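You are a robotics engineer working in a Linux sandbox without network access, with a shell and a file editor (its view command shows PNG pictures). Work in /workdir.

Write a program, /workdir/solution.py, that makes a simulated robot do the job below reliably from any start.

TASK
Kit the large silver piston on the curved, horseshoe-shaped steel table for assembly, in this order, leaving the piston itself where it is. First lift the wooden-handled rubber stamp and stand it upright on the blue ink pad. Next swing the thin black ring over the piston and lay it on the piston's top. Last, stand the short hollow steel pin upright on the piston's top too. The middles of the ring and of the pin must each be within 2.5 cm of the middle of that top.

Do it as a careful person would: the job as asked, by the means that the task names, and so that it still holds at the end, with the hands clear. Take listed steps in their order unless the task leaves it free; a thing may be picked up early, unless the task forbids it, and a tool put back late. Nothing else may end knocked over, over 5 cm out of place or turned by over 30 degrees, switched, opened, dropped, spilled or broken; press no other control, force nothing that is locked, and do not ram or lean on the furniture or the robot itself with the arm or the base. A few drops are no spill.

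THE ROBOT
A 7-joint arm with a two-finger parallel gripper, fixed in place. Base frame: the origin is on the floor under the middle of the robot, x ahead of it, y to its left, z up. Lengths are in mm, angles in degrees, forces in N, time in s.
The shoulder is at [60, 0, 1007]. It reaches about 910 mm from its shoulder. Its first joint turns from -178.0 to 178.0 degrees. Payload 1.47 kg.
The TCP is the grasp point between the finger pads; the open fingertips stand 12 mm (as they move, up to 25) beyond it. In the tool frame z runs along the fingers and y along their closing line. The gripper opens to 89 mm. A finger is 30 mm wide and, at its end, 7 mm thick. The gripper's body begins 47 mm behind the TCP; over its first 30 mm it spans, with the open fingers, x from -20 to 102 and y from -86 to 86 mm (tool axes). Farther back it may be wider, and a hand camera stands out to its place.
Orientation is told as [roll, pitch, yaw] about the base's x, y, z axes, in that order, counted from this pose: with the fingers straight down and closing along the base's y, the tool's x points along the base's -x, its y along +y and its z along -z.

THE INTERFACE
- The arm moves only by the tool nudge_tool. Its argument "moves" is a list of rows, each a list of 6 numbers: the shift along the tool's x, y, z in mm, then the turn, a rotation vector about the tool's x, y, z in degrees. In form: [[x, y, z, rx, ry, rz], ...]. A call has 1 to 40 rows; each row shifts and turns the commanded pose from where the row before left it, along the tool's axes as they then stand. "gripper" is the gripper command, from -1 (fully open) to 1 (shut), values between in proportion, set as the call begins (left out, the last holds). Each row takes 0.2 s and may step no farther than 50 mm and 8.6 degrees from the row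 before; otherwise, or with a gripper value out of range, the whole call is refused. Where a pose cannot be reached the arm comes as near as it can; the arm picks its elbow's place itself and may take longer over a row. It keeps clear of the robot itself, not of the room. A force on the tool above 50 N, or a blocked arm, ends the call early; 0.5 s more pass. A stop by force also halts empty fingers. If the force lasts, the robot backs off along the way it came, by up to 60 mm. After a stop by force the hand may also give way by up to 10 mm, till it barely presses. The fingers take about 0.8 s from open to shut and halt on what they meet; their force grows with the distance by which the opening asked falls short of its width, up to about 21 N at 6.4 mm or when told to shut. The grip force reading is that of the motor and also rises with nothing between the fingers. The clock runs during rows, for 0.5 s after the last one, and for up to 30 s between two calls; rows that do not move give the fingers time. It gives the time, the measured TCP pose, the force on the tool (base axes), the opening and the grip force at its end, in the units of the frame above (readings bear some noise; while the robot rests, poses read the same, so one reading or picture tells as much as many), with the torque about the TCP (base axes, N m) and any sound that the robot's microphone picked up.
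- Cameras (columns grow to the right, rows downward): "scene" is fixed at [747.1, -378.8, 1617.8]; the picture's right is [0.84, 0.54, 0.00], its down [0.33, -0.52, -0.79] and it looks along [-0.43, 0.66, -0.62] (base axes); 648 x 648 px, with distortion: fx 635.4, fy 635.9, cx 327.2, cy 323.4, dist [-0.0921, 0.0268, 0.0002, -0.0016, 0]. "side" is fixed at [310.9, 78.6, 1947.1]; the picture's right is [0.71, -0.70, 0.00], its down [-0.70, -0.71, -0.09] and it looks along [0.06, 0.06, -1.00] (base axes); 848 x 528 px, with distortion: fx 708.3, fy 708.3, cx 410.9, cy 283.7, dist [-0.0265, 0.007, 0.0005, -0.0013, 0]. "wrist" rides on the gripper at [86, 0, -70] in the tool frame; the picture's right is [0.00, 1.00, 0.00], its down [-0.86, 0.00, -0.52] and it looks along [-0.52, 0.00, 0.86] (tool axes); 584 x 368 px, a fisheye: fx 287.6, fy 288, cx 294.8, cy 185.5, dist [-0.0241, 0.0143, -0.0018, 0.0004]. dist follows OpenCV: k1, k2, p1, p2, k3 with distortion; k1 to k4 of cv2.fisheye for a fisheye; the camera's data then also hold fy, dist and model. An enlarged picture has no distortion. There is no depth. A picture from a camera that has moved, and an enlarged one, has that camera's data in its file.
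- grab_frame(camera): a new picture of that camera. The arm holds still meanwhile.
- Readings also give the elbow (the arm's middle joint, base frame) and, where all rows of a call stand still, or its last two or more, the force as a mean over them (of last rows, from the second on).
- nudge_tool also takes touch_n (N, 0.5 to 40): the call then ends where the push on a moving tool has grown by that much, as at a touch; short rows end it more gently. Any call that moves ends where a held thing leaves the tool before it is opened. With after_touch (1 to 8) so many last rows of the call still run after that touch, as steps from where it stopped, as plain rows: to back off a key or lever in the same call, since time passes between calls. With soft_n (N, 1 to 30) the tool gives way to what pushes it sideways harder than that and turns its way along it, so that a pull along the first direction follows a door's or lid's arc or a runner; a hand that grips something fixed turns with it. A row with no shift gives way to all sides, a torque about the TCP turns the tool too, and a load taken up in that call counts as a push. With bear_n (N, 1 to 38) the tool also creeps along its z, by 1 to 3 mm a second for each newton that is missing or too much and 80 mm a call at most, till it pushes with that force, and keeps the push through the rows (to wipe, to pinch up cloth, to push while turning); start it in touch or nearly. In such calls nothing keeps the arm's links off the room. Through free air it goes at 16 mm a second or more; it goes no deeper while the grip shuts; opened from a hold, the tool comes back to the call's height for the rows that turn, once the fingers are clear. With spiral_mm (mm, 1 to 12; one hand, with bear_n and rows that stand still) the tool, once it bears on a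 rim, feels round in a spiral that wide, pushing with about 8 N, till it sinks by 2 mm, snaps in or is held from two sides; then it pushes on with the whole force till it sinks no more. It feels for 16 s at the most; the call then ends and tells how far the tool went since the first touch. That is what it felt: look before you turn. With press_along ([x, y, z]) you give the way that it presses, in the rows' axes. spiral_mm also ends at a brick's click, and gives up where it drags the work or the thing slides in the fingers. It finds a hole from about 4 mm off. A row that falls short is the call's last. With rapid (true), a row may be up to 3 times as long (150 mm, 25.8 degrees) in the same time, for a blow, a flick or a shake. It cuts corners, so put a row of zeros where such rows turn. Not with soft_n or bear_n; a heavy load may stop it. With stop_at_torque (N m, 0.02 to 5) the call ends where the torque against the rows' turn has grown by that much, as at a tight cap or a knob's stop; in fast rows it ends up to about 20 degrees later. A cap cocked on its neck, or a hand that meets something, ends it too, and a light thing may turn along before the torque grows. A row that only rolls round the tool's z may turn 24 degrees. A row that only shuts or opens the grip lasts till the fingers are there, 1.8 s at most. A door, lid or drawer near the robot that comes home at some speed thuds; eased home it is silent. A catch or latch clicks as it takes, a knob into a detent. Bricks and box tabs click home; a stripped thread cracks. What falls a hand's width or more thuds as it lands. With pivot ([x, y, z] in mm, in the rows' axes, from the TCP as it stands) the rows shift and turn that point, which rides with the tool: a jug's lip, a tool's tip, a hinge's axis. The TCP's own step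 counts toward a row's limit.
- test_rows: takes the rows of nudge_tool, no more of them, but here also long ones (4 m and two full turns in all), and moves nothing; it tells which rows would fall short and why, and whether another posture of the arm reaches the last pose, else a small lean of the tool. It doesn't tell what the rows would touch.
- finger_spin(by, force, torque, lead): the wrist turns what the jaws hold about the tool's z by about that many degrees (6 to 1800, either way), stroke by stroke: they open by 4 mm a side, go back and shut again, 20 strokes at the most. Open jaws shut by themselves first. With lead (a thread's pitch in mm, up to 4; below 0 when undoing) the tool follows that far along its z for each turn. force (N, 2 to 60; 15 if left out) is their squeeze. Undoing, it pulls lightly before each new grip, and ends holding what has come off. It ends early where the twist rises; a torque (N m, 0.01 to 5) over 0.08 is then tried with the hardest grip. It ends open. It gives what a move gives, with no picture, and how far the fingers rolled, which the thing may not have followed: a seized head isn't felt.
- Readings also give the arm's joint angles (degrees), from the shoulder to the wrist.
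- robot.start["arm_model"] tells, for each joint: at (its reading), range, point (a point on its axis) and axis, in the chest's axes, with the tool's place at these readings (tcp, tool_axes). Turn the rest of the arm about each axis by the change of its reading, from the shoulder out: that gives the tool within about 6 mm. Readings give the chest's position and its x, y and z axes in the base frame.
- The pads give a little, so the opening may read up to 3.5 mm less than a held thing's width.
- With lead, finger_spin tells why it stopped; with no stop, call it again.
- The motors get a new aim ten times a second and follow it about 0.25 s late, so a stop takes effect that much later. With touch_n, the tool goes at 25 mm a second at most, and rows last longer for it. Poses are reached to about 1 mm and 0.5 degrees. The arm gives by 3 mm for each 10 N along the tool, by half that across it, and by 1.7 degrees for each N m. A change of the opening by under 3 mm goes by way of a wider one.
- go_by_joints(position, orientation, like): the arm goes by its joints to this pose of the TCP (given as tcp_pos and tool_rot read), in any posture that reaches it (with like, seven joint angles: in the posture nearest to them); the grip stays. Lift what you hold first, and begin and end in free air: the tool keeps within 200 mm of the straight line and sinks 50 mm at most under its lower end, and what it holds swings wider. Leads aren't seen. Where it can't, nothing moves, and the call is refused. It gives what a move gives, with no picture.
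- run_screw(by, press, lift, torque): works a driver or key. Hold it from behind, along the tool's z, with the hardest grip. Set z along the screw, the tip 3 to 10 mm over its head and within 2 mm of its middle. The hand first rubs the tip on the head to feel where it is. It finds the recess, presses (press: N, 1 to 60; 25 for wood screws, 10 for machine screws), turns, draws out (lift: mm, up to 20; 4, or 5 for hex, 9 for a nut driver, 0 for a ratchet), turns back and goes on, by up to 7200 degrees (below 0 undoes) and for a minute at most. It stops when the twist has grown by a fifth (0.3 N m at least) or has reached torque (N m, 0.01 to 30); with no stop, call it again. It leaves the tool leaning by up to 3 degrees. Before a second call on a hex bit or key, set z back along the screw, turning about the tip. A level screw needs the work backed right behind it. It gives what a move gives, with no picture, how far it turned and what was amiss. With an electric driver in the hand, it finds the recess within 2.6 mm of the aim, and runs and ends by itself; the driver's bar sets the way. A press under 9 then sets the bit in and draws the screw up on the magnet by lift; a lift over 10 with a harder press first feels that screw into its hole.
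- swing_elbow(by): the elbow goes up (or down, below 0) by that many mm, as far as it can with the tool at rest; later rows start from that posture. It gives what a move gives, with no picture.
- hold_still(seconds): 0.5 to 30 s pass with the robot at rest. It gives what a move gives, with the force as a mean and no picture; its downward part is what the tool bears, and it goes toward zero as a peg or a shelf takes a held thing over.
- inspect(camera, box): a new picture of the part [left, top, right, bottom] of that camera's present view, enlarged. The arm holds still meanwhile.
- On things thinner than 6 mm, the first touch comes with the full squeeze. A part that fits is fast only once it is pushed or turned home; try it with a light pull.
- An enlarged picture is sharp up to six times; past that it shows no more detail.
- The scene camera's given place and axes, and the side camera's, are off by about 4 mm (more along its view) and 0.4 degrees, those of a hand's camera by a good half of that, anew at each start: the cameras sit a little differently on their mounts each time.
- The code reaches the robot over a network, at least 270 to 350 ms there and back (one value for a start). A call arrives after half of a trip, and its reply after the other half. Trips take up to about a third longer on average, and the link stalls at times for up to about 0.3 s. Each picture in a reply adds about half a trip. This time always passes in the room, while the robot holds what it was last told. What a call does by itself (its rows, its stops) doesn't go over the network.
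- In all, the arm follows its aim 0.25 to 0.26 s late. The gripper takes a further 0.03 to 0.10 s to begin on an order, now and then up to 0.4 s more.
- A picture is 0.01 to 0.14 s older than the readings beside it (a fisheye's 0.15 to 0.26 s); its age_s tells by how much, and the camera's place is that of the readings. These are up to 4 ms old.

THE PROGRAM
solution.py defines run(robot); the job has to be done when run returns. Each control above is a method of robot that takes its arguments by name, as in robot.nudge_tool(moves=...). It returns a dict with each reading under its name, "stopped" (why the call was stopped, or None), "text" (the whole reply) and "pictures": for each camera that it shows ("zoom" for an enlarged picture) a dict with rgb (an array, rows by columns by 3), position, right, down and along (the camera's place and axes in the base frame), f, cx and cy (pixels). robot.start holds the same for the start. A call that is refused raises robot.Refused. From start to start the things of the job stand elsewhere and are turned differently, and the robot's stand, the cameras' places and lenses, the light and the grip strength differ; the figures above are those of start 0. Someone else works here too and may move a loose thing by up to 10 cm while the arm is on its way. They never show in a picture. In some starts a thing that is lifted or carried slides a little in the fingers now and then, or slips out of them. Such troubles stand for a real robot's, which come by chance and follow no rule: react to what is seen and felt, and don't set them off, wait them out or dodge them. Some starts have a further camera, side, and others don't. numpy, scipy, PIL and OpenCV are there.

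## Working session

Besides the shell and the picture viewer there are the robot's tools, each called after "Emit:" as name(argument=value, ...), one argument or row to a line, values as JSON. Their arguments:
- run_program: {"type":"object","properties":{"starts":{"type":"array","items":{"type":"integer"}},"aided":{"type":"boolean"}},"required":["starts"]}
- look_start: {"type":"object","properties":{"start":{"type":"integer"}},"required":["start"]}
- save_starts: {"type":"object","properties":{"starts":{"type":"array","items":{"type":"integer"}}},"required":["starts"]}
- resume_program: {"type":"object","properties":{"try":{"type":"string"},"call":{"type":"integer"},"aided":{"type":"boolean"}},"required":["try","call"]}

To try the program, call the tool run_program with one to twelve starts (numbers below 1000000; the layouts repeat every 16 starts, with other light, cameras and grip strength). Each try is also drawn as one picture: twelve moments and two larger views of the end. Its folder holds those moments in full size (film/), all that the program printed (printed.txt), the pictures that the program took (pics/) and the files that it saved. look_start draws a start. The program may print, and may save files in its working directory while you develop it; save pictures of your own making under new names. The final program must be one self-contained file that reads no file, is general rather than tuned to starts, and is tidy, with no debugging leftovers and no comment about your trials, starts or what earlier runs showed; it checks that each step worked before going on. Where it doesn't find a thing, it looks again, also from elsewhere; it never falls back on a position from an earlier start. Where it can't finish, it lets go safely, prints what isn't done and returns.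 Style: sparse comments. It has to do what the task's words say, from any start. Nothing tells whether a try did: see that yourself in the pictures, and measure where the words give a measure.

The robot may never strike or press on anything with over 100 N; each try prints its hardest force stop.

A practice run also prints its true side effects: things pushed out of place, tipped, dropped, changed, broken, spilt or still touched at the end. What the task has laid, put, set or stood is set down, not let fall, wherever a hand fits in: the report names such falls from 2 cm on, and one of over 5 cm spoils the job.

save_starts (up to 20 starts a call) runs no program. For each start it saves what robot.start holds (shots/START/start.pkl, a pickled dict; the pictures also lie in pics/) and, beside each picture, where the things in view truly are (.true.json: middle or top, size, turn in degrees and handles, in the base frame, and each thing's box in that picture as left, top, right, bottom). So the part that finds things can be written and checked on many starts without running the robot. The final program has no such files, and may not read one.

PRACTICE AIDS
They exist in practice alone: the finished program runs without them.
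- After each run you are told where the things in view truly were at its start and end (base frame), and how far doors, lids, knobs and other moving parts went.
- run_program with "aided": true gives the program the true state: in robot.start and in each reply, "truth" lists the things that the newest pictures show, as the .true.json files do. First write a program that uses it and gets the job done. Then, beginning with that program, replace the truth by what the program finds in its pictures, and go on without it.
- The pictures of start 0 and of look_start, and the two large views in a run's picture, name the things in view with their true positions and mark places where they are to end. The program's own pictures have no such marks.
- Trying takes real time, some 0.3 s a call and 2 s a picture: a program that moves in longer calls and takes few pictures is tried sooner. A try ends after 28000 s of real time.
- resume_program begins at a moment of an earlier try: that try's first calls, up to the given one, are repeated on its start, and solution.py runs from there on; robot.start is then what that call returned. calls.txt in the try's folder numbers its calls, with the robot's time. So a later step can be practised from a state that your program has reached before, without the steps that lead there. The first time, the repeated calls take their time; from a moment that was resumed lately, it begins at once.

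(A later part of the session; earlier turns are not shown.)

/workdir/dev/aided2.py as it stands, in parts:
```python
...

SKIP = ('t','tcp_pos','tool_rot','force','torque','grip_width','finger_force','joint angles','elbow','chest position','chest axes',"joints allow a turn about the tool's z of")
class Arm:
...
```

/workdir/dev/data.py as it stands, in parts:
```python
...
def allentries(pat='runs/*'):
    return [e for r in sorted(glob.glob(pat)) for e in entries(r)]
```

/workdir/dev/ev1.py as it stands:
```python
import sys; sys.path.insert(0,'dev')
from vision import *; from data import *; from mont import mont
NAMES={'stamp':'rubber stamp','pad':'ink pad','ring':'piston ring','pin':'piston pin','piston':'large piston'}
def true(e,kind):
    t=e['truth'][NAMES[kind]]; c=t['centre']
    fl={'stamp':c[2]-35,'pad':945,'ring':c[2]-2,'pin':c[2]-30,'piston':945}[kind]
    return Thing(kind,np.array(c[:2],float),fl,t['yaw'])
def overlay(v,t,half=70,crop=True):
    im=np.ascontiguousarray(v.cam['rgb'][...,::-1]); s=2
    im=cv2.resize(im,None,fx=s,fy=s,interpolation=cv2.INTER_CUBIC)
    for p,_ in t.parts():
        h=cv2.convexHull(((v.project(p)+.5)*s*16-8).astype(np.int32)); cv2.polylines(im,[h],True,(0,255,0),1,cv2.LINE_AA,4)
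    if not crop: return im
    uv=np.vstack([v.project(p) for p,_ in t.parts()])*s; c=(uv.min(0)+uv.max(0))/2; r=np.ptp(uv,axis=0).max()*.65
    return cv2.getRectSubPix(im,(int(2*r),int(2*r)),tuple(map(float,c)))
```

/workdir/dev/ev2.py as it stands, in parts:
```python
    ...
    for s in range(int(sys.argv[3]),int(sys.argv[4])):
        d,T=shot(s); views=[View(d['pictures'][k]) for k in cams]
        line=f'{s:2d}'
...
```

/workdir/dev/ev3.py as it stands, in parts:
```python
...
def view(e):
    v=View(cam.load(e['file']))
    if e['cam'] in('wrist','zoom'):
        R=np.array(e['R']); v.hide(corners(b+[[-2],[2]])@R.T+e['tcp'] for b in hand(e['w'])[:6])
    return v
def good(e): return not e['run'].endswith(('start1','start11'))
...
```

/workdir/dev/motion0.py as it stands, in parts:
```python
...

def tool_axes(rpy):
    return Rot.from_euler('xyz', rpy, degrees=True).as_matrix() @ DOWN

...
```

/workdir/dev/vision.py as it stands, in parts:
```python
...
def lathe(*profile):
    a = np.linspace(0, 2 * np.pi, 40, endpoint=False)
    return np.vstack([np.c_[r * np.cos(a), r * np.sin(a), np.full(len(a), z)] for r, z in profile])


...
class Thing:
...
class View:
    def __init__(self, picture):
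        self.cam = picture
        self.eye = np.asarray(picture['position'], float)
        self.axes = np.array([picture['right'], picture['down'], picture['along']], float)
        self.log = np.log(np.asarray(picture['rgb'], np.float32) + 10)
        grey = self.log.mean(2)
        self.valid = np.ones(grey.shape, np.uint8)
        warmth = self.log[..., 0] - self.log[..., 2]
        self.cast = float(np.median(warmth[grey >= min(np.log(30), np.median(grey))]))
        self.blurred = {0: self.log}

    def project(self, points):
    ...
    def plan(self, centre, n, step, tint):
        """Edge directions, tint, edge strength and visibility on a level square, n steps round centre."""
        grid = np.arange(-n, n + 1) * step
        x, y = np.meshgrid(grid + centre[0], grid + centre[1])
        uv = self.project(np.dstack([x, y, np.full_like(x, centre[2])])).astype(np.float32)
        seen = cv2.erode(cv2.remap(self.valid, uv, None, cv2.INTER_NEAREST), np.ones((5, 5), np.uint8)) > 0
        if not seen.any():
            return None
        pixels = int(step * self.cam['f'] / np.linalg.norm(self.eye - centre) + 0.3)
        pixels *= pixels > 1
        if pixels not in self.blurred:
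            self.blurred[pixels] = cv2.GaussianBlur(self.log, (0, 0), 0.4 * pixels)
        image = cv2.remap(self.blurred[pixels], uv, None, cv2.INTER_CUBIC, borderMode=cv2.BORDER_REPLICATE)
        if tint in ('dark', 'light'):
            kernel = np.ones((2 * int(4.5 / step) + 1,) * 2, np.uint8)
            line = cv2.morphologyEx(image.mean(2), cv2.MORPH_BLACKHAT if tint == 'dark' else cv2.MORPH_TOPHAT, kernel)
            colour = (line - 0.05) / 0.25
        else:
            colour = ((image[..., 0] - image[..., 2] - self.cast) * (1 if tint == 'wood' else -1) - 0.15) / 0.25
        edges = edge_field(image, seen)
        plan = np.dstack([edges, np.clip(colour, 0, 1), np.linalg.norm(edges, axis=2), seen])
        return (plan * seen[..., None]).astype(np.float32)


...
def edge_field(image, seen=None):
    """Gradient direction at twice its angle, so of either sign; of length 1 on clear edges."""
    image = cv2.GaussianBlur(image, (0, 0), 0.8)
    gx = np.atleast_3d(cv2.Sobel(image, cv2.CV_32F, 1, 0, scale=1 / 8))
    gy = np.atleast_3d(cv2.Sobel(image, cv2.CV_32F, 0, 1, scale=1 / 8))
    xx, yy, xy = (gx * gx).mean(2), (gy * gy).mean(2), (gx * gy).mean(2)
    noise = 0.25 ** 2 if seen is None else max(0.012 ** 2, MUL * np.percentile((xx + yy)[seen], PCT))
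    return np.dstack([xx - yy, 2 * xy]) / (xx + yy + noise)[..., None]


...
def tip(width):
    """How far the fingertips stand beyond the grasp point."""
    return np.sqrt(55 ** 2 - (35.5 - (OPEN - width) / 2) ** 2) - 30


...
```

View /workdir/view/t.png

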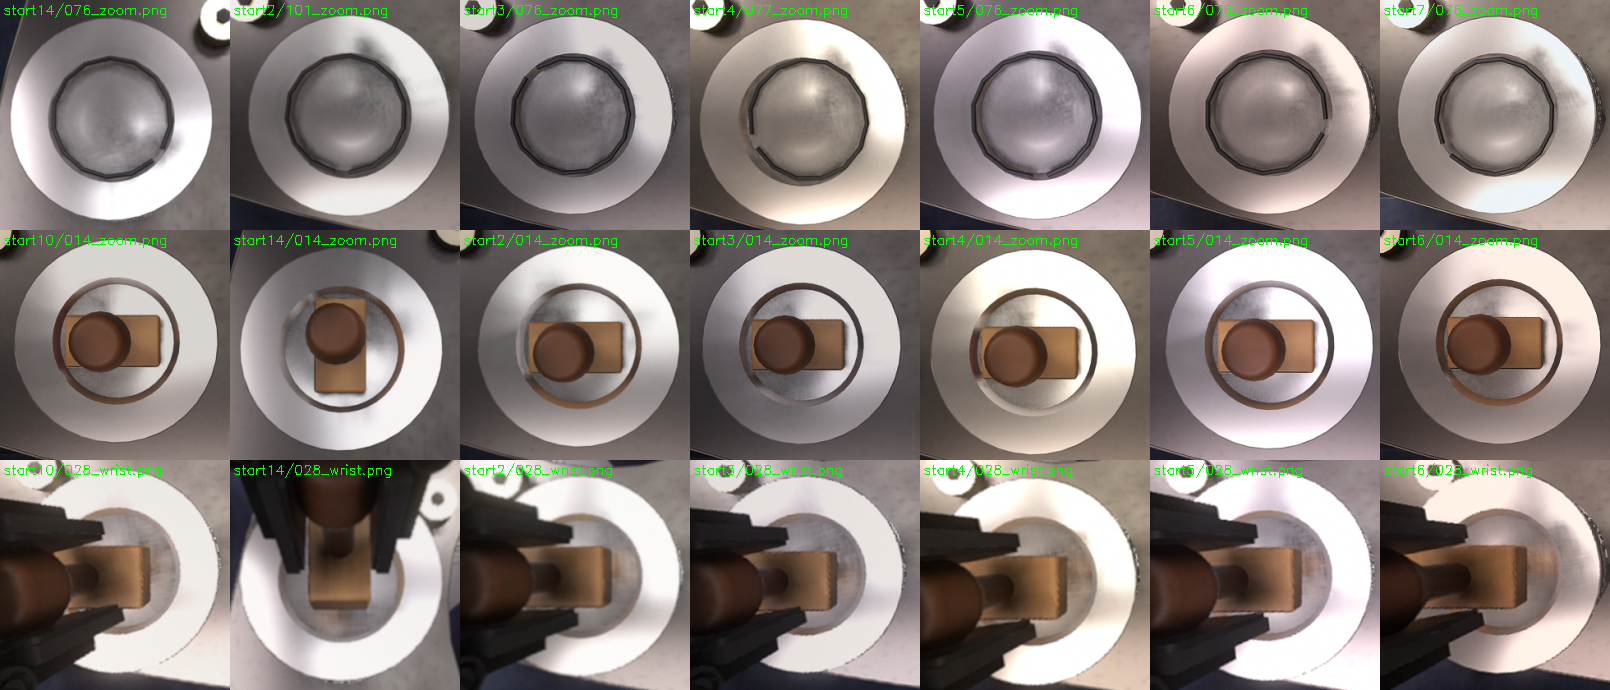

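```bash
cd /workdir; cat > dev/t2.py <<'E'
import sys; sys.path.insert(0,'dev')
from ev3 import *
E=[e for e in allentries('runs/005*') if good(e)]
def blackness(view, ring):
    points = ring.at(lathe(*[(r, 2) for r in range(28, 44)])).reshape(16, -1, 3)
    grey = cv2.remap(view.log.mean(2), view.project(points).astype(np.float32), None, cv2.INTER_LINEAR)
    return np.percentile(np.minimum(grey[0], grey[-1]) - grey[3:-3].min(0), 25), np.percentile(grey[-1] - grey[3:-3].min(0), 25)
for tag,c in product(('placed piston ring','placed piston pin','survey large piston','hover rubber stamp','hover piston ring'),('zoom','wrist')):
    o=[]
    for e in [e for e in E if e['tag']==tag and e['cam']==c]:
        P=np.array(e['truth']['large piston']['centre'][:2],float); v=view(e)
        r=fit([v],Thing('ring',P,1068) if 'hover piston' not in tag else true(e,'ring'),12); o.append(blackness(v,r))
    o=np.array(o); print(tag,c,np.round(np.sort(o[:,0]),2),np.round(np.sort(o[:,1]),2))
E
python3 dev/t2.py
```

```text
placed piston ring zoom [0.81 0.85 0.86 0.86 0.94 0.98 0.99 1.   1.11] [0.98 1.03 1.06 1.06 1.14 1.15 1.18 1.2  1.2 ]
placed piston ring wrist [0.67 0.68 0.69 0.7  0.71 0.72 0.73 0.74 0.83] [0.88 0.9  0.92 0.93 0.94 0.96 1.   1.01 1.05]
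placed piston pin zoom [0.45 0.91 0.99 1.   1.01 1.06 1.14 1.18 1.25] [0.77 1.13 1.2  1.21 1.3  1.32 1.34 1.35 1.41]
placed piston pin wrist [0.37 0.66 0.71 0.77 0.79 0.81 0.82 0.93 0.94] [0.45 0.85 0.94 0.96 0.98 0.99 1.02 1.1  1.12]
survey large piston zoom [0.11 0.14 0.21 0.21 0.22 0.33 0.34 0.36 0.41 0.5 ] [0.42 0.42 0.43 0.57 0.58 0.62 0.65 0.7  0.75 0.78]
survey large piston wrist [0.05 0.07 0.08 0.11 0.16 0.18 0.22 0.27 0.29 0.3 ] [0.39 0.39 0.41 0.43 0.44 0.49 0.53 0.59 0.61 0.61]
hover rubber stamp zoom [0.03 0.04 0.1  0.12 0.14 0.17 0.21 0.23 0.31 0.35] [0.36 0.37 0.41 0.42 0.43 0.45 0.58 0.59 0.72 0.74]
hover rubber stamp wrist [-0.06  0.04  0.07  0.09  0.11  0.12  0.14  0.21  0.25  0.27] [0.32 0.35 0.36 0.36 0.43 0.46 0.48 0.52 0.52 0.54]
hover piston ring zoom [0.68 0.82 0.87 0.93 0.94 1.01 1.04 1.05 1.08 1.09 1.12 1.15] [0.68 0.89 0.89 0.94 1.   1.06 1.07 1.12 1.13 1.15 1.16 1.17]
hover piston ring wrist [0.31 0.34 0.37 0.38 0.42 0.47 0.49 0.5  0.54 0.57 0.58 0.6 ] [0.32 0.38 0.43 0.43 0.51 0.51 0.56 0.6  0.61 0.63 0.64 0.66]
```

```bash
cd /workdir; cat runs/005_start{1,2,3,9}/printed.txt | grep -o "\['.*\]$" | sed 's/[0-9.]\+/N/g' | sort | uniq -c | sort -rn | head -30; grep -A4 ' touch ' runs/005_start3/printed.txt | cut -c1-200 | head -40; cut -c1-200 runs/010_start3/out.txt | head; head -30 runs/005_start3/calls.txt | cut -c1-200
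```

```text
     16 ['the upper arm leant on something, up to N N', 'hardest press of base, trunk or arm so far: N N', 'stops so far: N', 'stopped in row N: the arm was blocked (upper arm on something outside); the commanded pose is now the measured']
     11 ['mean force: [-N, -N, N]']
     10 ['mean force: [-N, N, -N]']
      9 ['hardest press of base, trunk or arm so far: N N', 'stops so far: N']
      8 ['stopped in row N: the force on the tool changed by as much as was asked; the commanded pose now lies on the r']
      8 ['mean force: [N, N, N]']
      8 ['mean force: [-N, N, N]']
      6 ['mean force: [N, N, -N]']
      5 ['stopped in row N: the force on the tool changed by as much as was asked; the commanded pose now lies on the ro']
      5 ['mean force: [-N, -N, -N]']
      4 ['mean force: [N, -N, N]']
      4 ['mean force: [N, -N, -N]', 'hardest press of base, trunk or arm so far: N N', 'stops so far: N']
      3 ['mean force: [N, -N, N]', 'hardest press of base, trunk or arm so far: N N', 'stops so far: N']
      3 ['mean force: [N, -N, -N]']
      2 ['the upper arm leant on something, up to N N', 'hardest press of base, trunk or arm so far: N N', 'stops so far: N']
      2 ['stopped in row N: the held thing left the tool; the commanded pose is now the measured one']
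      2 ['mean force: [-N, N, -N]', 'hardest press of base, trunk or arm so far: N N', 'stops so far: N']
      2 ['mean force: [-N, -N, N]', 'hardest press of base, trunk or arm so far: N N', 'stops so far: N']
      1 ['mean force: [-N, N, N]', 'the upper arm leant on something, up to N N', 'hardest press of base, trunk or arm so far: N N', 'stops so far: N']
      1 ['mean force: [-N, N, N]', 'hardest press of base, trunk or arm so far: N N', 'stops so far: N']
      1 ['mean force: [-N, -N, -N]', 'the upper arm leant on something, up to N N', 'heard: thud', 'hardest press of base, trunk or arm so far: N N', 'stops so far: N']
      1 ['heard: thud', 'stopped in row N: the held thing left the tool; the commanded pose is now the measured one']
31 touch 41.2 [228.5, 262.4, 1014.5] [0.1, 13.0, -120.0] Fz 0.1 w 28.4 27.6 j7 -27.2 ['stopped in row 10: the force on the tool changed by as much as was asked; the commanded pose now lies on the r']
       rubber stamp [229.0, 263.0, 993.0] 48.0 1 rel [  0.5   0.6 -21.5]
32 grip 43.2 [228.5, 262.5, 1014.5] [0.1, 13.0, -120.0] Fz -0.2 w 58.8 0.1 j7 -27.2 ['mean force: [0.0, 0.07, 0.1]']
       rubber stamp [230.0, 262.0, 993.0] 47.0 0 rel [  1.5  -0.5 -21.5]
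33 go 44.9 [228.4, 261.7, 1072.9] [0.1, 13.0, -120.1] Fz -1.0 w 58.8 0.1 j7 -25.8 []
--
46 touch 61.6 [443.3, 177.7, 958.5] [0.0, 0.0, -176.9] Fz 1.2 w 85.6 0.2 j7 17.4 ['stopped in row 9: the force on the tool changed by as much as was asked; the commanded pose now lies on the ro']
48 grip 64.5 [443.7, 178.5, 962.7] [0.0, 0.3, -176.9] Fz 6.8 w 74.8 26.2 j7 17.4 ['mean force: [-0.46, -0.76, 5.63]']
49 lift 66.2 [443.1, 178.8, 979.1] [0.0, 0.3, -176.9] Fz -0.4 w 74.8 26.2 j7 17.2 []
       piston ring [442.0, 178.0, 964.0] 130.0 0 rel [ -1.1  -0.8 -15.1]
51 up 68.5 [443.6, 178.1, 1117.0] [0.0, 0.2, -176.9] Fz 0.2 w 74.8 26.3 j7 17.2 []
--
57 touch 77.1 [665.2, 105.1, 1087.6] [0.0, 0.0, -175.1] Fz 1.0 w 74.8 26.3 j7 10.5 ['stopped in row 10: the force on the tool changed by as much as was asked; the commanded pose now lies on the r']
       piston ring [664.0, 104.0, 1072.0] 132.0 0 rel [ -1.2  -1.1 -15.6]
58 grip 79.0 [665.2, 105.2, 1087.6] [0.0, 0.0, -175.1] Fz 0.1 w 88.8 0.0 j7 10.5 ['mean force: [-0.22, -0.08, 0.06]']
       piston ring [664.0, 105.0, 1071.0] 132.0 2 rel [ -1.2  -0.2 -16.6]
59 go 80.7 [665.6, 104.8, 1147.4] [0.3, 6.9, -175.1] Fz -0.1 w 88.8 0.1 j7 10.1 []
--
82 touch 113.2 [665.8, 104.3, 1115.8] [0.0, 13.0, 177.9] Fz 0.0 w 21.5 27.5 j7 17.6 ['stopped in row 11: the force on the tool changed by as much as was asked; the commanded pose now lies on the r']
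       piston pin [665.0, 104.0, 1097.0] -9.0 1 rel [ -0.8  -0.3 -18.8]
83 grip 115.2 [666.4, 103.9, 1115.8] [0.0, 13.0, 177.9] Fz -0.3 w 51.1 0.0 j7 17.5 ['mean force: [-0.12, -0.2, 0.17]']
       piston pin [665.0, 104.0, 1097.0] -9.0 0 rel [ -1.4   0.1 -18.8]
84 go 116.9 [665.5, 104.4, 1175.8] [0.0, 13.0, 177.9] Fz -0.5 w 51.1 0.0 j7 17.1 []
0 start 60.4 [442.9, 178.0, 958.8] [0.1, 0.1, -177.0] Fz 1.2 w 86.0 0.1 j7 17.6 ['taken']
2 grip 63.3 [443.5, 177.9, 962.4] [0.0, 0.2, -177.1] Fz 6.7 w 74.7 6.2 j7 17.5 ['mean force: [-0.61, -0.61, 4.7]']
   REL 63.3 [443.5 177.9 962.4] [ -1.5  -0.9 -15.4] 0 74.7 6.2
3 go 64.9 [443.2, 178.9, 979.6] [0.1, 0.1, -177.1] Fz 0.5 w 74.7 5.3 j7 17.4 []
       piston ring [442.0, 178.0, 964.0] 130.0 0 rel [ -1.2  -0.9 -15.6]
   REL 64.9 [443.2 178.9 979.6] [ -1.2  -0.9 -15.6] 0 74.7 5.3
4 go 67.7 [439.8, 176.7, 1077.7] [0.1, 0.1, -177.1] Fz -0.2 w 74.7 4.7 j7 16.7 []
       piston ring [438.0, 176.0, 1062.0] 130.0 0 rel [ -1.8  -0.7 -15.7]
   REL 67.7 [ 439.8  176.7 1077.7] [ -1.8  -0.7 -15.7] 0 74.7 4.7
5 go 68.8 [450.8, 177.2, 1076.6] [0.1, 0.0, -177.0] Fz -0.2 w 74.7 4.8 j7 17.1 []
1 4.3 s nudge_tool
2 4.7 s grab_frame
3 5.2 s inspect
4 7.2 s nudge_tool
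5 7.6 s grab_frame
6 8.1 s inspect
7 10.1 s nudge_tool
8 10.4 s grab_frame
9 10.9 s inspect
10 13.5 s nudge_tool
11 13.8 s grab_frame
12 14.3 s inspect
13 16.5 s nudge_tool
14 17.7 s nudge_tool
15 18.8 s nudge_tool
16 19.1 s grab_frame
17 19.7 s inspect
18 21.1 s nudge_tool
19 21.6 s grab_frame
20 24.7 s nudge_tool
21 25.1 s grab_frame
22 27.3 s nudge_tool
23 28.9 s nudge_tool
24 29.2 s grab_frame
25 30.6 s nudge_tool
26 34.7 s nudge_tool
27 36.1 s nudge_tool
28 36.6 s grab_frame
29 37.9 s nudge_tool
30 38.3 s grab_frame
```

```bash
cd /workdir; cat > dev/core.py <<'E'
"""Kits the large piston: the stamp onto the ink pad, then the ring and the pin onto the piston's top."""
from dataclasses import dataclass, replace
from itertools import product

import cv2
import numpy as np
from scipy.spatial.transform import Rotation

STEPS = (('stamp', 'pad'), ('ring', 'piston'), ('pin', 'piston'))


class Setback(Exception):
    """An attempt failed, and another may work."""


class Stuck(Exception):
    """The job cannot go on."""


# ---------------------------------------------------------------- things

def turn(axes, degrees):
    return Rotation.from_euler(axes, degrees, degrees=True).as_matrix()


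def wrap(degrees, period=360):
    return (degrees + period / 2) % period - period / 2


def apart(a, b):
    return np.linalg.norm(a[:2] - b[:2])


def lathe(*profile):
    a = np.linspace(0, 2 * np.pi, 40, endpoint=False)
    return np.vstack([np.c_[r * np.cos(a), r * np.sin(a), np.full(len(a), z)] for r, z in profile])


def block(length, width, *heights):
    steps = np.linspace(-0.5, 0.5, 7)
    return np.array(list(product(length * steps, width * steps, heights)))


# Convex parts from the foot up, each with or without the thing's tint.
PARTS = {
    'piston': [(lathe((61.3, 125)), 0), (lathe((37.8, 125)), 0)],
    'pad': [(block(89, 59, 1, 12), 0), (block(79, 49, 13), 1)],
    'ring': [(lathe((36.5, 2)), 1), (lathe((33, 2)), 0)],
    'pin': [(lathe((10.3, 0), (10.3, 30), (10.3, 60)), 0), (lathe((10.3, 60)), 1), (lathe((6.6, 60)), 0)],
    'bolt': [(lathe((20, 0), (20, 16)), 0), (lathe((20, 16)), 0), (lathe((6, 16)), 0)],
    'stamp': [(block(53, 29, 4, 20), 1), (block(52, 28, 20), 1), (lathe((7, 20), (7.5, 44)), 1),
              (lathe((9, 44), (14.3, 52), (14.3, 56), (12.5, 66), (9, 70)), 1)],
}
TINT = {'pad': 'blue', 'ring': 'dark', 'pin': 'light', 'stamp': 'wood'}
# Ways to rest: the turn from upright, the place of a mark on the thing's axis, its height, the period of the yaw.
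RESTS = {
    'piston': {'up': (np.eye(3), 125, 125, 0)},
    'pad': {'up': (np.eye(3), 13, 13, 180)},
    'ring': {'up': (np.eye(3), 2, 2, 0)},
    'bolt': {'up': (np.eye(3), 16, 16, 0)},
    'pin': {'up': (np.eye(3), 60, 60, 0), 'side': (turn('y', 90), 30, 11, 180)},
    'stamp': {'up': (np.eye(3), 56, 56, 180), 'side': (turn('zy', [90, 91]), 56, 14.5, 360),
              'end': (turn('y', 104), 56, 14.5, 360)},
}
# The least match at which a close look counts as having seen the thing.
SURE = {'piston': 0.4, 'pad': 0.45, 'ring': 0.5, 'bolt': 0.5, 'pin': 0.52, 'stamp': 0.58}
# The height and half size of the surfaces that can carry a thing.
TOPS = {'pad': (13, np.array([45, 30])), 'piston': (123, 62)}
# The width between the fingers, and the place on the axis to grasp when upright and when lying.
GRIPS = {'stamp': (28, 54, 62), 'ring': (75, 2, 2), 'pin': (22, 50, 45)}


@dataclass
class Thing:
    kind: str
    xy: np.ndarray
    floor: float
    yaw: float = 0.0
    rest: str = 'up'
    score: float = 0.0

    @property
    def mark(self):
        return np.array([*self.xy, self.floor + RESTS[self.kind][self.rest][2]])

    @property
    def axes(self):
        return turn('z', self.yaw) @ RESTS[self.kind][self.rest][0]

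    @property
    def yaws(self):
        return np.arange(0, RESTS[self.kind][self.rest][3] or 1, 15)

    @property
    def top(self):
        return self.floor + TOPS[self.kind][0]

    @property
    def sure(self):
        return self.score >= SURE[self.kind]

    def at(self, points):
        return (np.asarray(points) - [0, 0, RESTS[self.kind][self.rest][1]]) @ self.axes.T + self.mark

    def parts(self):
        return [(self.at(points), tint) for points, tint in PARTS[self.kind] if self.rest == 'up' or np.ptp(points[:, 2])]

    def outline(self):
        return np.vstack([points for points, _ in self.parts()])

    def cloud(self):
        """Points that fill the room which the thing takes up."""
        foot = np.array([*self.xy, self.floor])
        points = np.vstack([foot + (self.outline() - foot) * [a, a, b] for a in (1, 0.4) for b in (1, 0.8, 0.6, 0.4, 0.2)])
        return points[np.unique(np.round(points / 5), axis=0, return_index=True)[1]]

    def covers(self, xy):
        offset, half = ((xy - self.xy) @ self.axes[:2, :2]), TOPS[self.kind][1]
        return np.all(np.abs(offset) < half) if self.kind == 'pad' else np.linalg.norm(offset) < half


# ---------------------------------------------------------------- vision

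class View:
    def __init__(self, picture, hidden=()):
        self.cam = picture
        self.eye = np.asarray(picture['position'], float)
        self.axes = np.array([picture['right'], picture['down'], picture['along']], float)
        self.blurred = {0: np.log(np.asarray(picture['rgb'], np.float32) + 10)}
        self.grey = self.blurred[0].mean(2)
        warmth = self.blurred[0][..., 0] - self.blurred[0][..., 2]
        self.cast = float(np.median(warmth[self.grey >= min(np.log(30), np.median(self.grey))]))
        self.valid = np.ones(self.grey.shape, np.uint8)
        for points in hidden:
            cv2.fillConvexPoly(self.valid, cv2.convexHull(np.clip(self.project(points), -5000, 5000).astype(np.int32)), 0)

    def project(self, points):
        cam = self.cam
        x, y, z = np.moveaxis((np.asarray(points) - self.eye) @ self.axes.T, -1, 0)
        k = cam.get('dist', np.zeros(5))
        r = np.hypot(x, y) + 1e-9
        if cam.get('model') == 'fisheye':
            angle = np.arctan2(r, z)
            scale = angle * np.polyval([*k[::-1], 1], angle * angle) / r
            a, b = x * scale, y * scale
        else:
            depth = np.maximum(z, r / 2)
            x, y = x / depth, y / depth
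            r2 = x * x + y * y
            scale = np.polyval([k[4], k[1], k[0], 1], r2)
            a = x * scale + 2 * k[2] * x * y + k[3] * (r2 + 2 * x * x)
            b = y * scale + 2 * k[3] * x * y + k[2] * (r2 + 2 * y * y)
        return np.stack([cam['cx'] + cam['f'] * a, cam['cy'] + cam.get('fy', cam['f']) * b], -1).astype(np.float32)

    def steep(self, point, degrees):
        return self.eye[2] - point[2] > np.cos(np.radians(degrees)) * np.linalg.norm(self.eye - point)

    def shows(self, thing):
        uv = self.project(thing.outline()[None])
        return self.steep(thing.mark, 52) and cv2.remap(self.valid, uv, None, cv2.INTER_NEAREST).mean() > 0.85

    def plan(self, centre, n, step, tint):
        """Edge directions, tint, edge strength and visibility on a level square, n steps round centre."""
        grid = np.arange(-n, n + 1) * step
        x, y = np.meshgrid(grid + centre[0], grid + centre[1])
        uv = self.project(np.dstack([x, y, np.full_like(x, centre[2])]))
        seen = cv2.erode(cv2.remap(self.valid, uv, None, cv2.INTER_NEAREST), np.ones((5, 5), np.uint8)) > 0
        if not seen.any():
            return None
        pixels = int(step * self.cam['f'] / np.linalg.norm(self.eye - centre) + 0.3)
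        pixels *= pixels > 1
        if pixels not in self.blurred:
            self.blurred[pixels] = cv2.GaussianBlur(self.blurred[0], (0, 0), 0.4 * pixels)
        image = cv2.remap(self.blurred[pixels], uv, None, cv2.INTER_CUBIC, borderMode=cv2.BORDER_REPLICATE)
        if tint in ('dark', 'light'):
            kernel = np.ones((2 * int(4.5 / step) + 1,) * 2, np.uint8)
            colour = cv2.morphologyEx(image.mean(2), cv2.MORPH_BLACKHAT if tint == 'dark' else cv2.MORPH_TOPHAT, kernel) - 0.05
        else:
            colour = (image[..., 0] - image[..., 2] - self.cast) * (1 if tint == 'wood' else -1) - 0.15
        edges = edge_field(image, seen)
        plan = np.dstack([edges, np.clip(colour / 0.25, 0, 1), np.linalg.norm(edges, axis=2), seen])
        return (plan * seen[..., None]).astype(np.float32)


def edge_field(image, seen=None):
    """Gradient direction at twice its angle, so of either sign; of length 1 on clear edges."""
    image = cv2.GaussianBlur(image, (0, 0), 0.8)
    gx = np.atleast_3d(cv2.Sobel(image, cv2.CV_32F, 1, 0, scale=1 / 8))
    gy = np.atleast_3d(cv2.Sobel(image, cv2.CV_32F, 0, 1, scale=1 / 8))
    xx, yy, xy = (gx * gx).mean(2), (gy * gy).mean(2), (gx * gy).mean(2)
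    noise = 0.25 ** 2 if seen is None else max(0.012 ** 2, 6 * np.percentile((xx + yy)[seen], 25))
    return np.dstack([xx - yy, 2 * xy]) / (xx + yy + noise)[..., None]


def sketch(thing, eye, step, alone):
    """The template of a thing as seen from eye, on the level plane through its mark; if alone, with a calm surround."""
    mark, shapes = thing.mark, []
    for points, tint in thing.parts():
        points = eye + (points - eye) * (eye[2] - mark[2]) / np.maximum(eye[2] - points[:, 2:], 5)
        shapes.append(((points[:, :2] - mark[:2]) / step, tint))
    near, far = int(2 + 3 / step), int(3 + 10 / step)
    n = int(max(np.abs(points).max() for points, _ in shapes)) + far + 2
    image, colour = np.zeros((2, 6 * n + 3, 6 * n + 3), np.float32)
    for level, (points, tint) in enumerate(shapes):
        outline = cv2.convexHull(np.round(((points + n) * 3 + 1) * 16).astype(np.int32))
        cv2.fillConvexPoly(image, outline, level + 1, shift=4)
        cv2.fillConvexPoly(colour, outline, tint, shift=4)
    image, colour = (cv2.resize(a, (2 * n + 1,) * 2, interpolation=cv2.INTER_AREA) for a in (image, colour))
    edges = edge_field(image)
    edges /= np.linalg.norm(edges, axis=2).sum()
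    away = cv2.distanceTransform(((colour if thing.kind == 'ring' else image) == 0).astype(np.uint8), cv2.DIST_L2, 3)
    halo = (away > near) & (away <= far)
    halo = alone * halo / halo.sum()
    share = 1
    if colour.any():
        colour, share = 0.4 * (colour / colour.sum() - halo), 0.6
    return np.dstack([share * edges, colour, -0.6 * share * halo, np.linalg.norm(edges, axis=2)]).astype(np.float32)


def fit(views, thing, reach, step, twists):
    """The best match of the thing in the views, within reach of where it is thought to be."""
    turned = [replace(thing, yaw=thing.yaw + twist) for twist in (twists if len(thing.yaws) > 1 else [0])]
    m = int(reach / step)
    total = np.zeros((len(turned), 2 * m + 1, 2 * m + 1), np.float32)
    for view in views:
        if not view.steep(thing.mark, 70):
            continue
        templates = [sketch(t, view.eye, step, reach > 15) for t in turned]
        n = max(len(template) for template in templates) // 2
        plan = view.plan(thing.mark, m + n, step, TINT.get(thing.kind))
        for k, template in enumerate(templates if plan is not None else []):
            part = slice(n - len(template) // 2, len(plan) - n + len(template) // 2)
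            match, sight = (cv2.matchTemplate(plan[part, part, c].copy(), template[..., c].copy(), cv2.TM_CCORR)
                            for c in (slice(4), 4))
            scores = np.maximum(match, 0) / np.maximum(sight, 0.6)
            total[k] += (cv2.dilate(scores, np.ones((5, 5), np.uint8)) if len(views) > 1 else scores) ** 2
    k, row, col = np.unravel_index(total.argmax(), total.shape)
    return replace(turned[k], xy=thing.xy + (np.array([col, row]) - m) * step, score=float(np.sqrt(total[k, row, col])))


def refine(view, thing):
    rough = fit([view], thing, 15, 1.2, range(-12, 13, 6))
    return fit([view], rough, 4, 0.6, (-3, 0, 3))


def best(things):
    return max(things, key=lambda thing: thing.score)


def black_all_round(view, ring):
    """Tells the ring from the chamfer of the piston's recess, which is as wide but only dark in parts."""
    points = ring.at(lathe(*[(r, 2) for r in range(28, 44)])).reshape(16, -1, 3)
    grey = cv2.remap(view.grey, view.project(points), None, cv2.INTER_LINEAR)
    return np.percentile(np.minimum(grey[0], grey[-1]) - grey[3:-3].min(0), 28) > 0.58


# ---------------------------------------------------------------- arm

DOWN = np.diag([-1.0, 1.0, -1.0])
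OPEN = 88.9


def tip(width):
    """How far the fingertips stand beyond the grasp point."""
    return np.sqrt(55 ** 2 - (35.5 - (OPEN - min(width, OPEN)) / 2) ** 2) - 30


def hand(width):
    """Boxes (low and high corner) round the fingers, then round the body and the camera, in tool axes."""
    a, t = width / 2, tip(width)
    finger = np.array([[[-15, a, t - 14], [15, a + 8, t]], [[-15, a, t - 40], [15, a + 18, t - 14]],
                       [[-18, a - 8, -80], [18, a + 43, t - 40]]])
    body = [[[-22, -50, -150], [110, 50, -47]], [[-65, -50, -280], [50, 50, -82]]]
    return np.concatenate([finger, np.sort(finger * [1, -1, 1], axis=1), body])


def corners(box):
    return np.array(list(product(*np.transpose(box))))


def frame(pose):
    """The tool's axes in a pose: x, y, z, the heading of the camera's side and the fingers' lean toward it."""
    return turn('yz', [pose[4], pose[3] + 180]) @ DOWN


def raised(pose, by):
    return pose + [0, 0, by, 0, 0]


def line(start, goal, step):
    n = max(1, np.linalg.norm((goal - start)[:3]) / step, np.linalg.norm((goal - start)[3:]) / np.clip(step / 3, 3, 8))
    return list(np.linspace(start, goal, int(np.ceil(n)) + 1)[1:])


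def clearance(pose, boxes, points):
    local = ((points - pose[:3]) @ frame(pose))[:, None]
    outside = np.maximum(np.maximum(boxes[:, 0] - local, local - boxes[:, 1]), 0)
    return np.sqrt((outside ** 2).sum(2).min(initial=1e6))


class Arm:
    def __init__(self, robot):
        self.robot = robot
        self.model = {key: np.array(value, float) for key, value in robot.start['arm_model'].items()}
        self.chest = np.array(robot.start['chest axes']).T, np.array(robot.start['chest position'])
        self.shoulder = self.chest[0] @ self.model['point'][1] + self.chest[1]
        self.note(robot.start)

    def note(self, reply):
        self.axes = turn('xyz', reply['tool_rot']) @ DOWN
        self.width = reply['grip_width']
        outward = self.bearing(reply['tcp_pos'])
        heading, lean = np.degrees([np.arctan2(self.axes[1, 0], self.axes[0, 0]), np.arcsin(self.axes[2, 0])])
        self.pose = np.array([*reply['tcp_pos'], outward + wrap(heading - outward), lean])
        return reply

    def bearing(self, xy):
        return np.degrees(np.arctan2(xy[1] - self.shoulder[1], xy[0] - self.shoulder[0]))

    def chain(self, joints):
        """The joints' points and axes, and the tool's place and axes, at these joint angles."""
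        model, (rotation, shift) = self.model, self.chest
        turns = Rotation.from_rotvec(model['axis'] * np.radians(joints - model['at'])[:, None]).as_matrix()
        points, axes = [], []
        for point, axis, turned in zip(model['point'], model['axis'], turns):
            points.append(rotation @ point + shift)
            axes.append(rotation @ axis)
            rotation, shift = rotation @ turned, shift + rotation @ (point - turned @ point)
        return np.array(points), np.array(axes), rotation @ model['tcp'] + shift, rotation @ model['tool_axes'].T

    def posture(self, pose):
        """Joint angles for the pose with the elbow on top, or None if it cannot be reached with some to spare."""
        outward, goal = self.bearing(pose), frame(pose)
        joints = np.array([outward, -20, 0, 100, 0, 100, outward - pose[3]])
        for _ in range(30):
            points, axes, place, tool = self.chain(joints)
            error = np.r_[pose[:3] - place, 200 * Rotation.from_matrix(goal @ tool.T).as_rotvec()]
            if np.linalg.norm(error) < 0.5:
                low, high = self.model['range'].T
                spare = np.minimum(joints - low, high - joints) - [8, 8, 0, 8, 8, 8, 22]
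                return joints if spare.min() > 0 and joints[3] > 46 and abs(joints[5]) > 15 else None
            jacobian = np.c_[np.cross(axes, place - points), 200 * axes].T * [1, 1, 0, 1, 1, 1, 1]
            change = np.degrees(jacobian.T @ np.linalg.solve(jacobian @ jacobian.T + 100 * np.eye(6), error))
            joints = joints + change / max(1, np.abs(change).max() / 25)
        return None

    def follow(self, poses, **options):
        """Goes through the poses; tells whether a touch ended that."""
        for first in range(0, len(poses), 40):
            rows, place, axes = [], self.pose[:3], self.axes
            for pose in poses[first:first + 40]:
                rotation = Rotation.from_matrix(axes.T @ frame(pose)).as_rotvec(degrees=True)
                rows.append(np.r_[axes.T @ (pose[:3] - place), rotation].tolist())
                place, axes = pose[:3], frame(pose)
            reply = self.note(self.robot.nudge_tool(moves=rows, **options))
            if reply['stopped'] and 'as much as was asked' in reply['stopped']:
                return True
            if reply['stopped'] or np.linalg.norm(self.pose[:3] - place) > 12:
                raise Setback(reply['stopped'] or 'the arm fell short')
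        return False

    def move(self, goal, step, **options):
        return self.follow(line(self.pose, goal, step), **options)

    def fly(self, goal):
        joints = self.posture(goal)
        orientation = Rotation.from_matrix(frame(goal) @ DOWN).as_euler('xyz', degrees=True)
        try:
            reply = self.note(self.robot.go_by_joints(position=goal[:3].tolist(), orientation=orientation.tolist(),
                                                      like=joints.tolist()))
        except self.robot.Refused:
            return self.move(goal, 35)
        if reply['stopped']:
            raise Setback(reply['stopped'])

    def grip(self, width):
        self.note(self.robot.nudge_tool(moves=[[0] * 6] * 4, gripper=float(1 - 2 * min(width, OPEN) / OPEN)))


# ---------------------------------------------------------------- job

NEAR, CRUISE = 112, 285


@dataclass
class Load:
    thing: Thing
    grasp: np.ndarray
    swing: float

    def held(self, points):
        """Points of the thing where it rested, in tool axes."""
        return (points - self.grasp[:3]) @ frame(self.grasp)


class Job:
    def __init__(self, robot):
        self.robot = robot
        self.arm = Arm(robot)
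        self.things = {}
        self.table = self.load = None
        self.views = [View(picture) for picture in robot.start['pictures'].values()]
        self.set_down, self.done = set(), []
        self.setbacks = 0

    # ---- looking

    def view(self, picture, *others):
        solids = [corners(box + [[-2], [2]]) for box in hand(self.arm.width)[:6]]
        if self.load and self.load.thing.kind != 'ring':
            solids += [self.load.held(points) for points, _ in self.load.thing.parts()]
        return View(picture, [points @ self.arm.axes.T + self.arm.pose[:3] for points in solids] + list(others))

    def look(self, skip=None):
        """Takes a hand picture and keeps up with the things that it shows."""
        view = self.view(self.robot.grab_frame(camera='wrist')['pictures']['wrist'])
        for kind, thing in self.things.items():
            if kind != skip and thing.floor < self.table + 8 and view.shows(thing):
                seen = refine(view, thing)
                if seen.score < 0.35:
                    seen = best([seen] + [refine(view, t) for t in self.search([view], kind, thing.xy, 110)[:2]])
                if seen.sure:
                    self.things[kind] = seen
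        return view

    def enlarge(self, view, thing):
        height, width = view.grey.shape
        half = min(height / 2 - 1, (np.ptp(thing.outline()[:, 0]) / 2 + 55) * view.cam['f'] / np.linalg.norm(view.eye - thing.mark))
        u, v = np.clip(view.project(thing.mark), half, [width - 1 - half, height - 1 - half])
        reply = self.robot.inspect(camera='wrist', box=[int(x) for x in (u - half, v - half, u + half, v + half)])
        return self.view(reply['pictures']['zoom'])

    def fixed_views(self):
        cameras = [name for name in self.robot.start['pictures'] if name != 'wrist']
        return [View(self.robot.grab_frame(camera=name)['pictures'][name]) for name in cameras]

    def tiles(self, centre, radius, size):
        count = int(radius / size + 0.5)
        places = [centre + size * np.array(step) for step in product(range(-count, count + 1), repeat=2)]
        return [xy for xy in places if apart(xy, centre) < radius + size * 0.7 and self.in_range(xy, size * 0.7)]

    def in_range(self, xy, slack=0):
        return 150 - slack < apart(xy, self.arm.shoulder) < 740 + slack

    def floor_at(self, xy, kind):
        bases = [self.things[base] for base in TOPS if base in self.things and kind in GRIPS]
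        return max([self.table] + [base.top for base in bases if base.covers(xy)])

    def search(self, views, kind, centre, radius):
        """Likely places of a thing, upright or fallen, on the table or on another thing, best first."""
        size = 120 if kind in ('pin', 'stamp') else 240
        places = [(xy, self.table) for xy in self.tiles(centre, radius, size)]
        places += [(base.xy, base.top) for base in self.things.values()
                   if base.kind in TOPS and kind in GRIPS and apart(base.xy, centre) < radius + 60]
        guesses = [Thing(kind, xy, floor, rest=rest) for xy, floor in places for rest in RESTS[kind]
                   if rest == 'up' or kind in self.things]
        found = [fit(views, guess, size / 2 + 2, 2, guess.yaws) for guess in guesses]
        return sorted((thing for thing in found if self.in_range(thing.xy) and apart(thing.xy, centre) < radius + 30
                       and abs(self.floor_at(thing.xy, kind) - thing.floor) < 5), key=lambda thing: -thing.score)

    def confirm(self, view, guess):
        close = self.enlarge(view, guess)
        thing = refine(close, guess)
        in_recess = thing.kind == 'ring' and thing.floor > self.table + 100 and 'ring' not in self.done
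        return thing if thing.sure and (not in_recess or black_all_round(close, thing)) else None

    def find(self, kind):
        """Looks down on where the thing should be, then on the likeliest places in all cameras."""
        guess, tried = self.things.get(kind), []
        for _ in range(7):
            if guess is None:
                if tried:
                    self.views = self.fixed_views() + self.views[-2:]
                piston = self.things['piston'].xy
                guesses = [thing for thing in self.search(self.views, kind, piston, 700)
                           if abs(wrap(self.arm.bearing(thing.xy) - self.arm.bearing(piston))) < 100
                           and all(apart(thing.xy, xy) > 60 for xy in tried)]
                if not guesses:
                    break
                guess = guesses[0]
            view = self.overlook(guess.xy, kind)
            thing = guess.score and self.confirm(view, guess)
            if not thing:
                rivals = [refine(view, t) for t in self.search([view], kind, guess.xy, 170)[:6]]
                rivals = [t for t in sorted(rivals, key=lambda t: -t.score)[:3] if t.score > 0.35]
                thing = next(filter(None, (self.confirm(view, t) for t in rivals)), None)
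            if thing:
                self.things[kind] = thing
                return thing
            tried.append(guess.xy)
            guess = None
        raise Stuck(f'the {kind} was not found')

    def find_piston(self):
        """Finds the piston that carries the stamp, and the table's height from the size of its top."""
        shoulder, height = self.arm.shoulder, self.arm.pose[2]
        for attempt in range(4):
            pistons = [fit(self.views, Thing('piston', xy, top - 125), 180, 4, [0])
                       for top in np.arange(height - 400, height - 70, 25) for xy in self.tiles(shoulder[:2], 740, 360)]
            pistons = sorted((p for p in pistons if self.in_range(p.xy)), key=lambda p: -p.score)[:24]
            stamps = [Thing('stamp', p.xy, p.top) for p in pistons]
            piston = best(replace(p, score=p.score + 2 * fit(self.views, s, 24, 3, s.yaws).score) for p, s in zip(pistons, stamps))
            self.table = piston.floor
            view = self.overlook(piston.xy + [30 * attempt, -30 * attempt])
            piston = best(fit([view], replace(piston, floor=piston.floor + dz), 70, 2, [0]) for dz in range(-60, 61, 6))
            close = self.enlarge(view, piston)
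            ray = (piston.xy - close.eye[:2]) / (piston.mark[2] - close.eye[2])
            piston = best(fit([close], replace(piston, xy=piston.xy + ray * dz, floor=piston.floor + dz), 4, 0.6, [0])
                          for dz in range(-8, 9))
            stamp = Thing('stamp', piston.xy, piston.top)
            stamp = refine(close, fit([close], stamp, 45, 1.5, stamp.yaws))
            if piston.sure and (stamp.sure or attempt):
                self.table = piston.floor
                self.things.update(piston=piston, stamp=stamp)
                return
            self.views = self.fixed_views() + [view]
        raise Stuck('the piston was not found')

    # ---- moving

    def obstacles(self, skip=None):
        return np.vstack([np.zeros((0, 3))] + [thing.cloud() for kind, thing in self.things.items() if kind != skip])

    def aloft(self, xy, z):
        """A pose over xy with the camera outward, leaning and drawn in as far as the reach demands."""
        inward = (self.arm.shoulder[:2] - xy) / apart(xy, self.arm.shoulder)
        for more in range(0, 60, 2):
            pose = np.array([*xy + inward * max(0, more - 12) * 6, z, self.arm.bearing(xy), min(12 + more, 24)])
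            if self.arm.posture(pose) is not None:
                return pose
        raise Stuck('a place is out of reach')

    def overlook(self, xy, skip=None):
        arm = self.arm
        goal = self.aloft(xy, self.table + CRUISE)
        if arm.pose[2] < goal[2] - 15:
            self.travel(self.aloft(arm.pose[:2], goal[2]))
        if apart(arm.pose, goal) > 25 or abs(arm.pose[3] - goal[3]) > 20:
            arm.fly(goal)
        view = self.look(skip)
        self.views.append(view)
        return view

    def gap(self):
        return 15 if not self.load or self.load.thing.kind == 'ring' else 25

    def travel(self, goal):
        """Goes straight to goal as seen from above, over what is in the way; a load is kept low."""
        start, load, gap = self.arm.pose, self.load, self.gap()
        step = 16 if load else 30
        boxes, points = hand(self.arm.width), self.obstacles()
        if load:
            outline = load.held(load.thing.outline())
            boxes = np.concatenate([boxes, [[outline.min(0), outline.max(0)]]])
        hull = np.vstack([corners(box) for box in boxes])
        path = np.array([start] + line(start, goal, step))
        for i, pose in enumerate(path):
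            low = self.table + gap - (hull @ frame(pose)[2]).min()
            low = low if load and 0 < i < len(path) - 1 else max(low, pose[2])
            close = points[np.linalg.norm(points[:, :2] - pose[:2], axis=1) < 260]
            pose[2] = max(low, self.table + CRUISE)
            while pose[2] > low and (room := clearance(pose, boxes, close) - gap) > 0.5:
                pose[2] = max(low, pose[2] - room)
        index = np.arange(len(path))
        path[:, 2] = (path[:, 2] - step * np.abs(index - index[:, None])).max(1)
        self.arm.follow(line(start, path[0], step) + list(path[1:]) + line(path[-1], goal, step))

    def choose(self, options, width, floor, skip=None):
        """Of the (pose, cost) options, the one with the most room for the hand and the easiest posture."""
        points = self.obstacles(skip)
        points, boxes, rated = points[points[:, 2] > floor + 3], hand(width), []
        favourite = 45 * ((self.setbacks + 1) % 3 - 1)
        for pose, cost in options:
            poses = [raised(pose, by) for by in (0, 25, 50)]
            room = min(clearance(p, boxes, points) for p in poses)
            postures = [self.arm.posture(p) for p in poses[::2]] if room > 2 else [None]
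            if all(joints is not None for joints in postures):
                elbow = self.arm.chain(postures[0])[0][3]
                cost += 0.3 * abs(postures[0][6] - favourite) + max(0, apart(elbow, self.arm.shoulder) - 190)
                rated.append((cost - 10 * min(room, 20), pose))
        if not rated:
            raise Stuck('there is no room for the hand')
        return min(rated, key=lambda entry: entry[0])[1]

    def headings(self, xy):
        return self.arm.bearing(xy) + np.arange(-140, 141, 10)

    # ---- handling

    def opening(self, kind):
        return min(OPEN, GRIPS[kind][0] + 30)

    def grasps(self, thing):
        """Ways to take the thing. A fallen one is taken aslant, so that a quarter turn of the hand stands it up."""
        _, upright, lying = GRIPS[thing.kind]
        reach = tip(self.opening(thing.kind))
        if thing.kind == 'ring':
            return [(np.array([*thing.xy, thing.floor + reach, heading, 0]), 0) for heading in self.headings(thing.xy)]
        if thing.rest == 'up':
            piston = self.things['piston']
            lean = self.aloft(piston.xy, piston.top + NEAR)[4]
            return [(np.array([*thing.at([0, 0, upright]), heading, lean]), 0) for heading in self.headings(thing.xy)]
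        options, outward = [], self.arm.bearing(thing.xy)
        for end in [thing] + [replace(thing, yaw=thing.yaw + 180)] * (thing.kind == 'pin'):
            for about, lean in ((0, -30), (180, 55)):
                z = thing.floor + reach * np.cos(np.radians(lean)) + 15 * abs(np.sin(np.radians(lean)))
                options.append((np.array([*end.at([0, 0, lying])[:2], z, outward + wrap(end.yaw + about - outward), lean]), 0))
        return options

    def pick(self, thing):
        arm, kind, opening = self.arm, thing.kind, self.opening(thing.kind)
        arm.grip(opening)
        grasp = self.choose(self.grasps(thing), opening, thing.floor, kind)
        for _ in range(3):
            self.travel(np.array([*grasp[:2], thing.floor + NEAR, *grasp[3:]]))
            thing = refine(self.look(kind), thing)
            if not thing.sure:
                raise Setback(f'the {kind} has moved')
            self.things[kind] = thing
            options = [(pose, cost + 0.5 * abs(pose[3] - grasp[3])) for pose, cost in self.grasps(thing)]
            grasp = self.choose(options, opening, thing.floor, kind)
            if apart(grasp, arm.pose) < 10 and abs(grasp[3] - arm.pose[3]) < 8:
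                break
        else:
            raise Setback(f'the {kind} keeps moving')
        arm.move(np.array([*grasp[:2], arm.pose[2], *grasp[3:]]), 10)
        if arm.move(raised(grasp, 14), 5, touch_n=4):
            raise Setback('a finger met something')
        if kind != 'ring' and thing.rest == 'up':
            if arm.move(grasp, 4, touch_n=4):
                raise Setback('a finger met something')
        elif not arm.move(raised(grasp, -12), 2, touch_n=2.5) or arm.pose[2] > grasp[2] + 9:
            raise Setback(f'the fingers did not get down beside the {kind}')
        # Squeezed hard, the ring would spring away if it slipped.
        arm.grip(GRIPS[kind][0] - 3 if kind == 'ring' else 0)
        self.set_down.discard(kind)
        swing = 0 if thing.rest == 'up' else -np.copysign(90 + 8 * (thing.rest == 'end'), grasp[4])
        self.load = Load(self.things.pop(kind), np.array([*grasp[:2], arm.pose[2], *grasp[3:]]), swing)
        self.check_grip()
        arm.move(raised(self.load.grasp, self.gap() + 4), 5)
        self.check_grip()

    def holding(self):
        if not self.load:
            return False
        width = GRIPS[self.load.thing.kind][0]
        return -(1.8 if self.load.thing.kind == 'ring' else 8) < self.arm.width - width < 5

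    def check_grip(self):
        if not self.holding():
            raise Setback('the grip is lost')

    def standings(self, xy, floor, yaw=None):
        """Poses that stand the load upright at xy, the better the nearer it is turned to yaw."""
        load = self.load
        foot = load.held(load.thing.at([0, 0, 0]))
        options = []
        for heading, more in product(self.headings(xy), range(0, 16, 3) if load.thing.kind == 'ring' else [0]):
            pose = np.array([0, 0, 0, heading, load.grasp[4] + load.swing + more])
            pose[:3] = [*xy, floor] - frame(pose) @ foot
            askew = 0 if yaw is None else abs(wrap(self.load_yaw(pose) - yaw, 180))
            options.append((pose, 10 * more + 0.7 * askew + 0.1 * abs(heading - self.arm.pose[3])))
        return options

    def load_yaw(self, pose):
        along = frame(pose) @ frame(self.load.grasp).T @ self.load.thing.axes[:, 0]
        return np.degrees(np.arctan2(along[1], along[0]))

    def lower(self, pose, xy, floor):
        """Sets the load down by touch, lets go and rises clear of it."""
        arm, kind = self.arm, self.load.thing.kind
        arm.move(np.array([*pose[:2], arm.pose[2], *pose[3:]]), 8)
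        if not arm.move(raised(pose, -8), 2, touch_n=2.5):
            raise Setback(f'the {kind} met nothing to rest on')
        self.check_grip()
        self.things[kind] = Thing(kind, xy, floor, self.load_yaw(pose), score=1)
        self.load = None
        arm.grip(self.opening(kind))
        arm.move(raised(arm.pose, 45), 10)

    def put_on(self, name):
        kind = self.load.thing.kind
        for _ in range(4):
            base = self.things[name]
            options = self.standings(base.xy, base.top, base.yaw if name == 'pad' else None)
            pose = self.choose(options, self.opening(kind), base.top)
            self.travel(raised(pose, self.gap() + 8))
            self.check_grip()
            view = self.look(name)
            seen = refine(view, base)
            if not seen.sure:
                views = self.fixed_views() + [view]
                self.things[name] = next(iter(self.search(views, name, base.xy, 130)), base)
                if apart(self.things[name].xy, base.xy) > 15:
                    continue
                seen = base
            self.things[name] = seen
            if apart(seen.xy, base.xy) < 10:
                self.lower(pose + [*seen.xy - base.xy, 0, 0, 0], seen.xy, seen.top)
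                self.set_down.add(kind)
                return
        raise Setback(f'the {name} keeps moving')

    def stand_on_table(self):
        """Stands the load on a free spot between the places of the things on the table."""
        thing, points = self.load.thing, self.obstacles()
        spots = [thing.xy + share * (other.xy - thing.xy) for other in self.things.values() for share in (0, 0.2, 0.4, 0.6, 0.8)]
        room = [np.linalg.norm(points[:, :2] - xy, axis=1).min() for xy in spots]
        costs = [0.2 * apart(xy, thing.xy) - min(free, 90) for xy, free in zip(spots, room)]
        spots = [spots[i] for i in np.argsort(costs) if room[i] > 40][:5]
        options = [(pose, cost + 10 * rank) for rank, xy in enumerate(spots) for pose, cost in self.standings(xy, self.table)]
        pose = self.choose(options, self.opening(thing.kind), self.table)
        self.travel(raised(pose, self.gap()))
        self.check_grip()
        self.lower(pose, (pose[:3] + frame(pose) @ self.load.held(thing.at([0, 0, 0])))[:2], self.table)

    def let_go(self):
        """Puts back what is still held and leaves the hand open."""
        arm, load = self.arm, self.load
        if self.holding():
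            try:
                self.travel(raised(load.grasp, self.gap()))
                arm.move(raised(load.grasp, -8), 2, touch_n=2.5)
            except Setback:
                if self.holding():
                    arm.move(raised(arm.pose, self.table - arm.pose[2]), 3, touch_n=2.5)
        if load:
            self.things[load.thing.kind] = replace(load.thing, xy=arm.pose[:2], score=0)
        self.load = None
        arm.grip(max(arm.width + 30, 50))

    def in_place(self, thing, name):
        base = self.things[name]
        return thing.rest == 'up' and abs(thing.floor - base.top) < 5 and apart(thing.xy, base.xy) < 18

    def transfer(self, kind, name):
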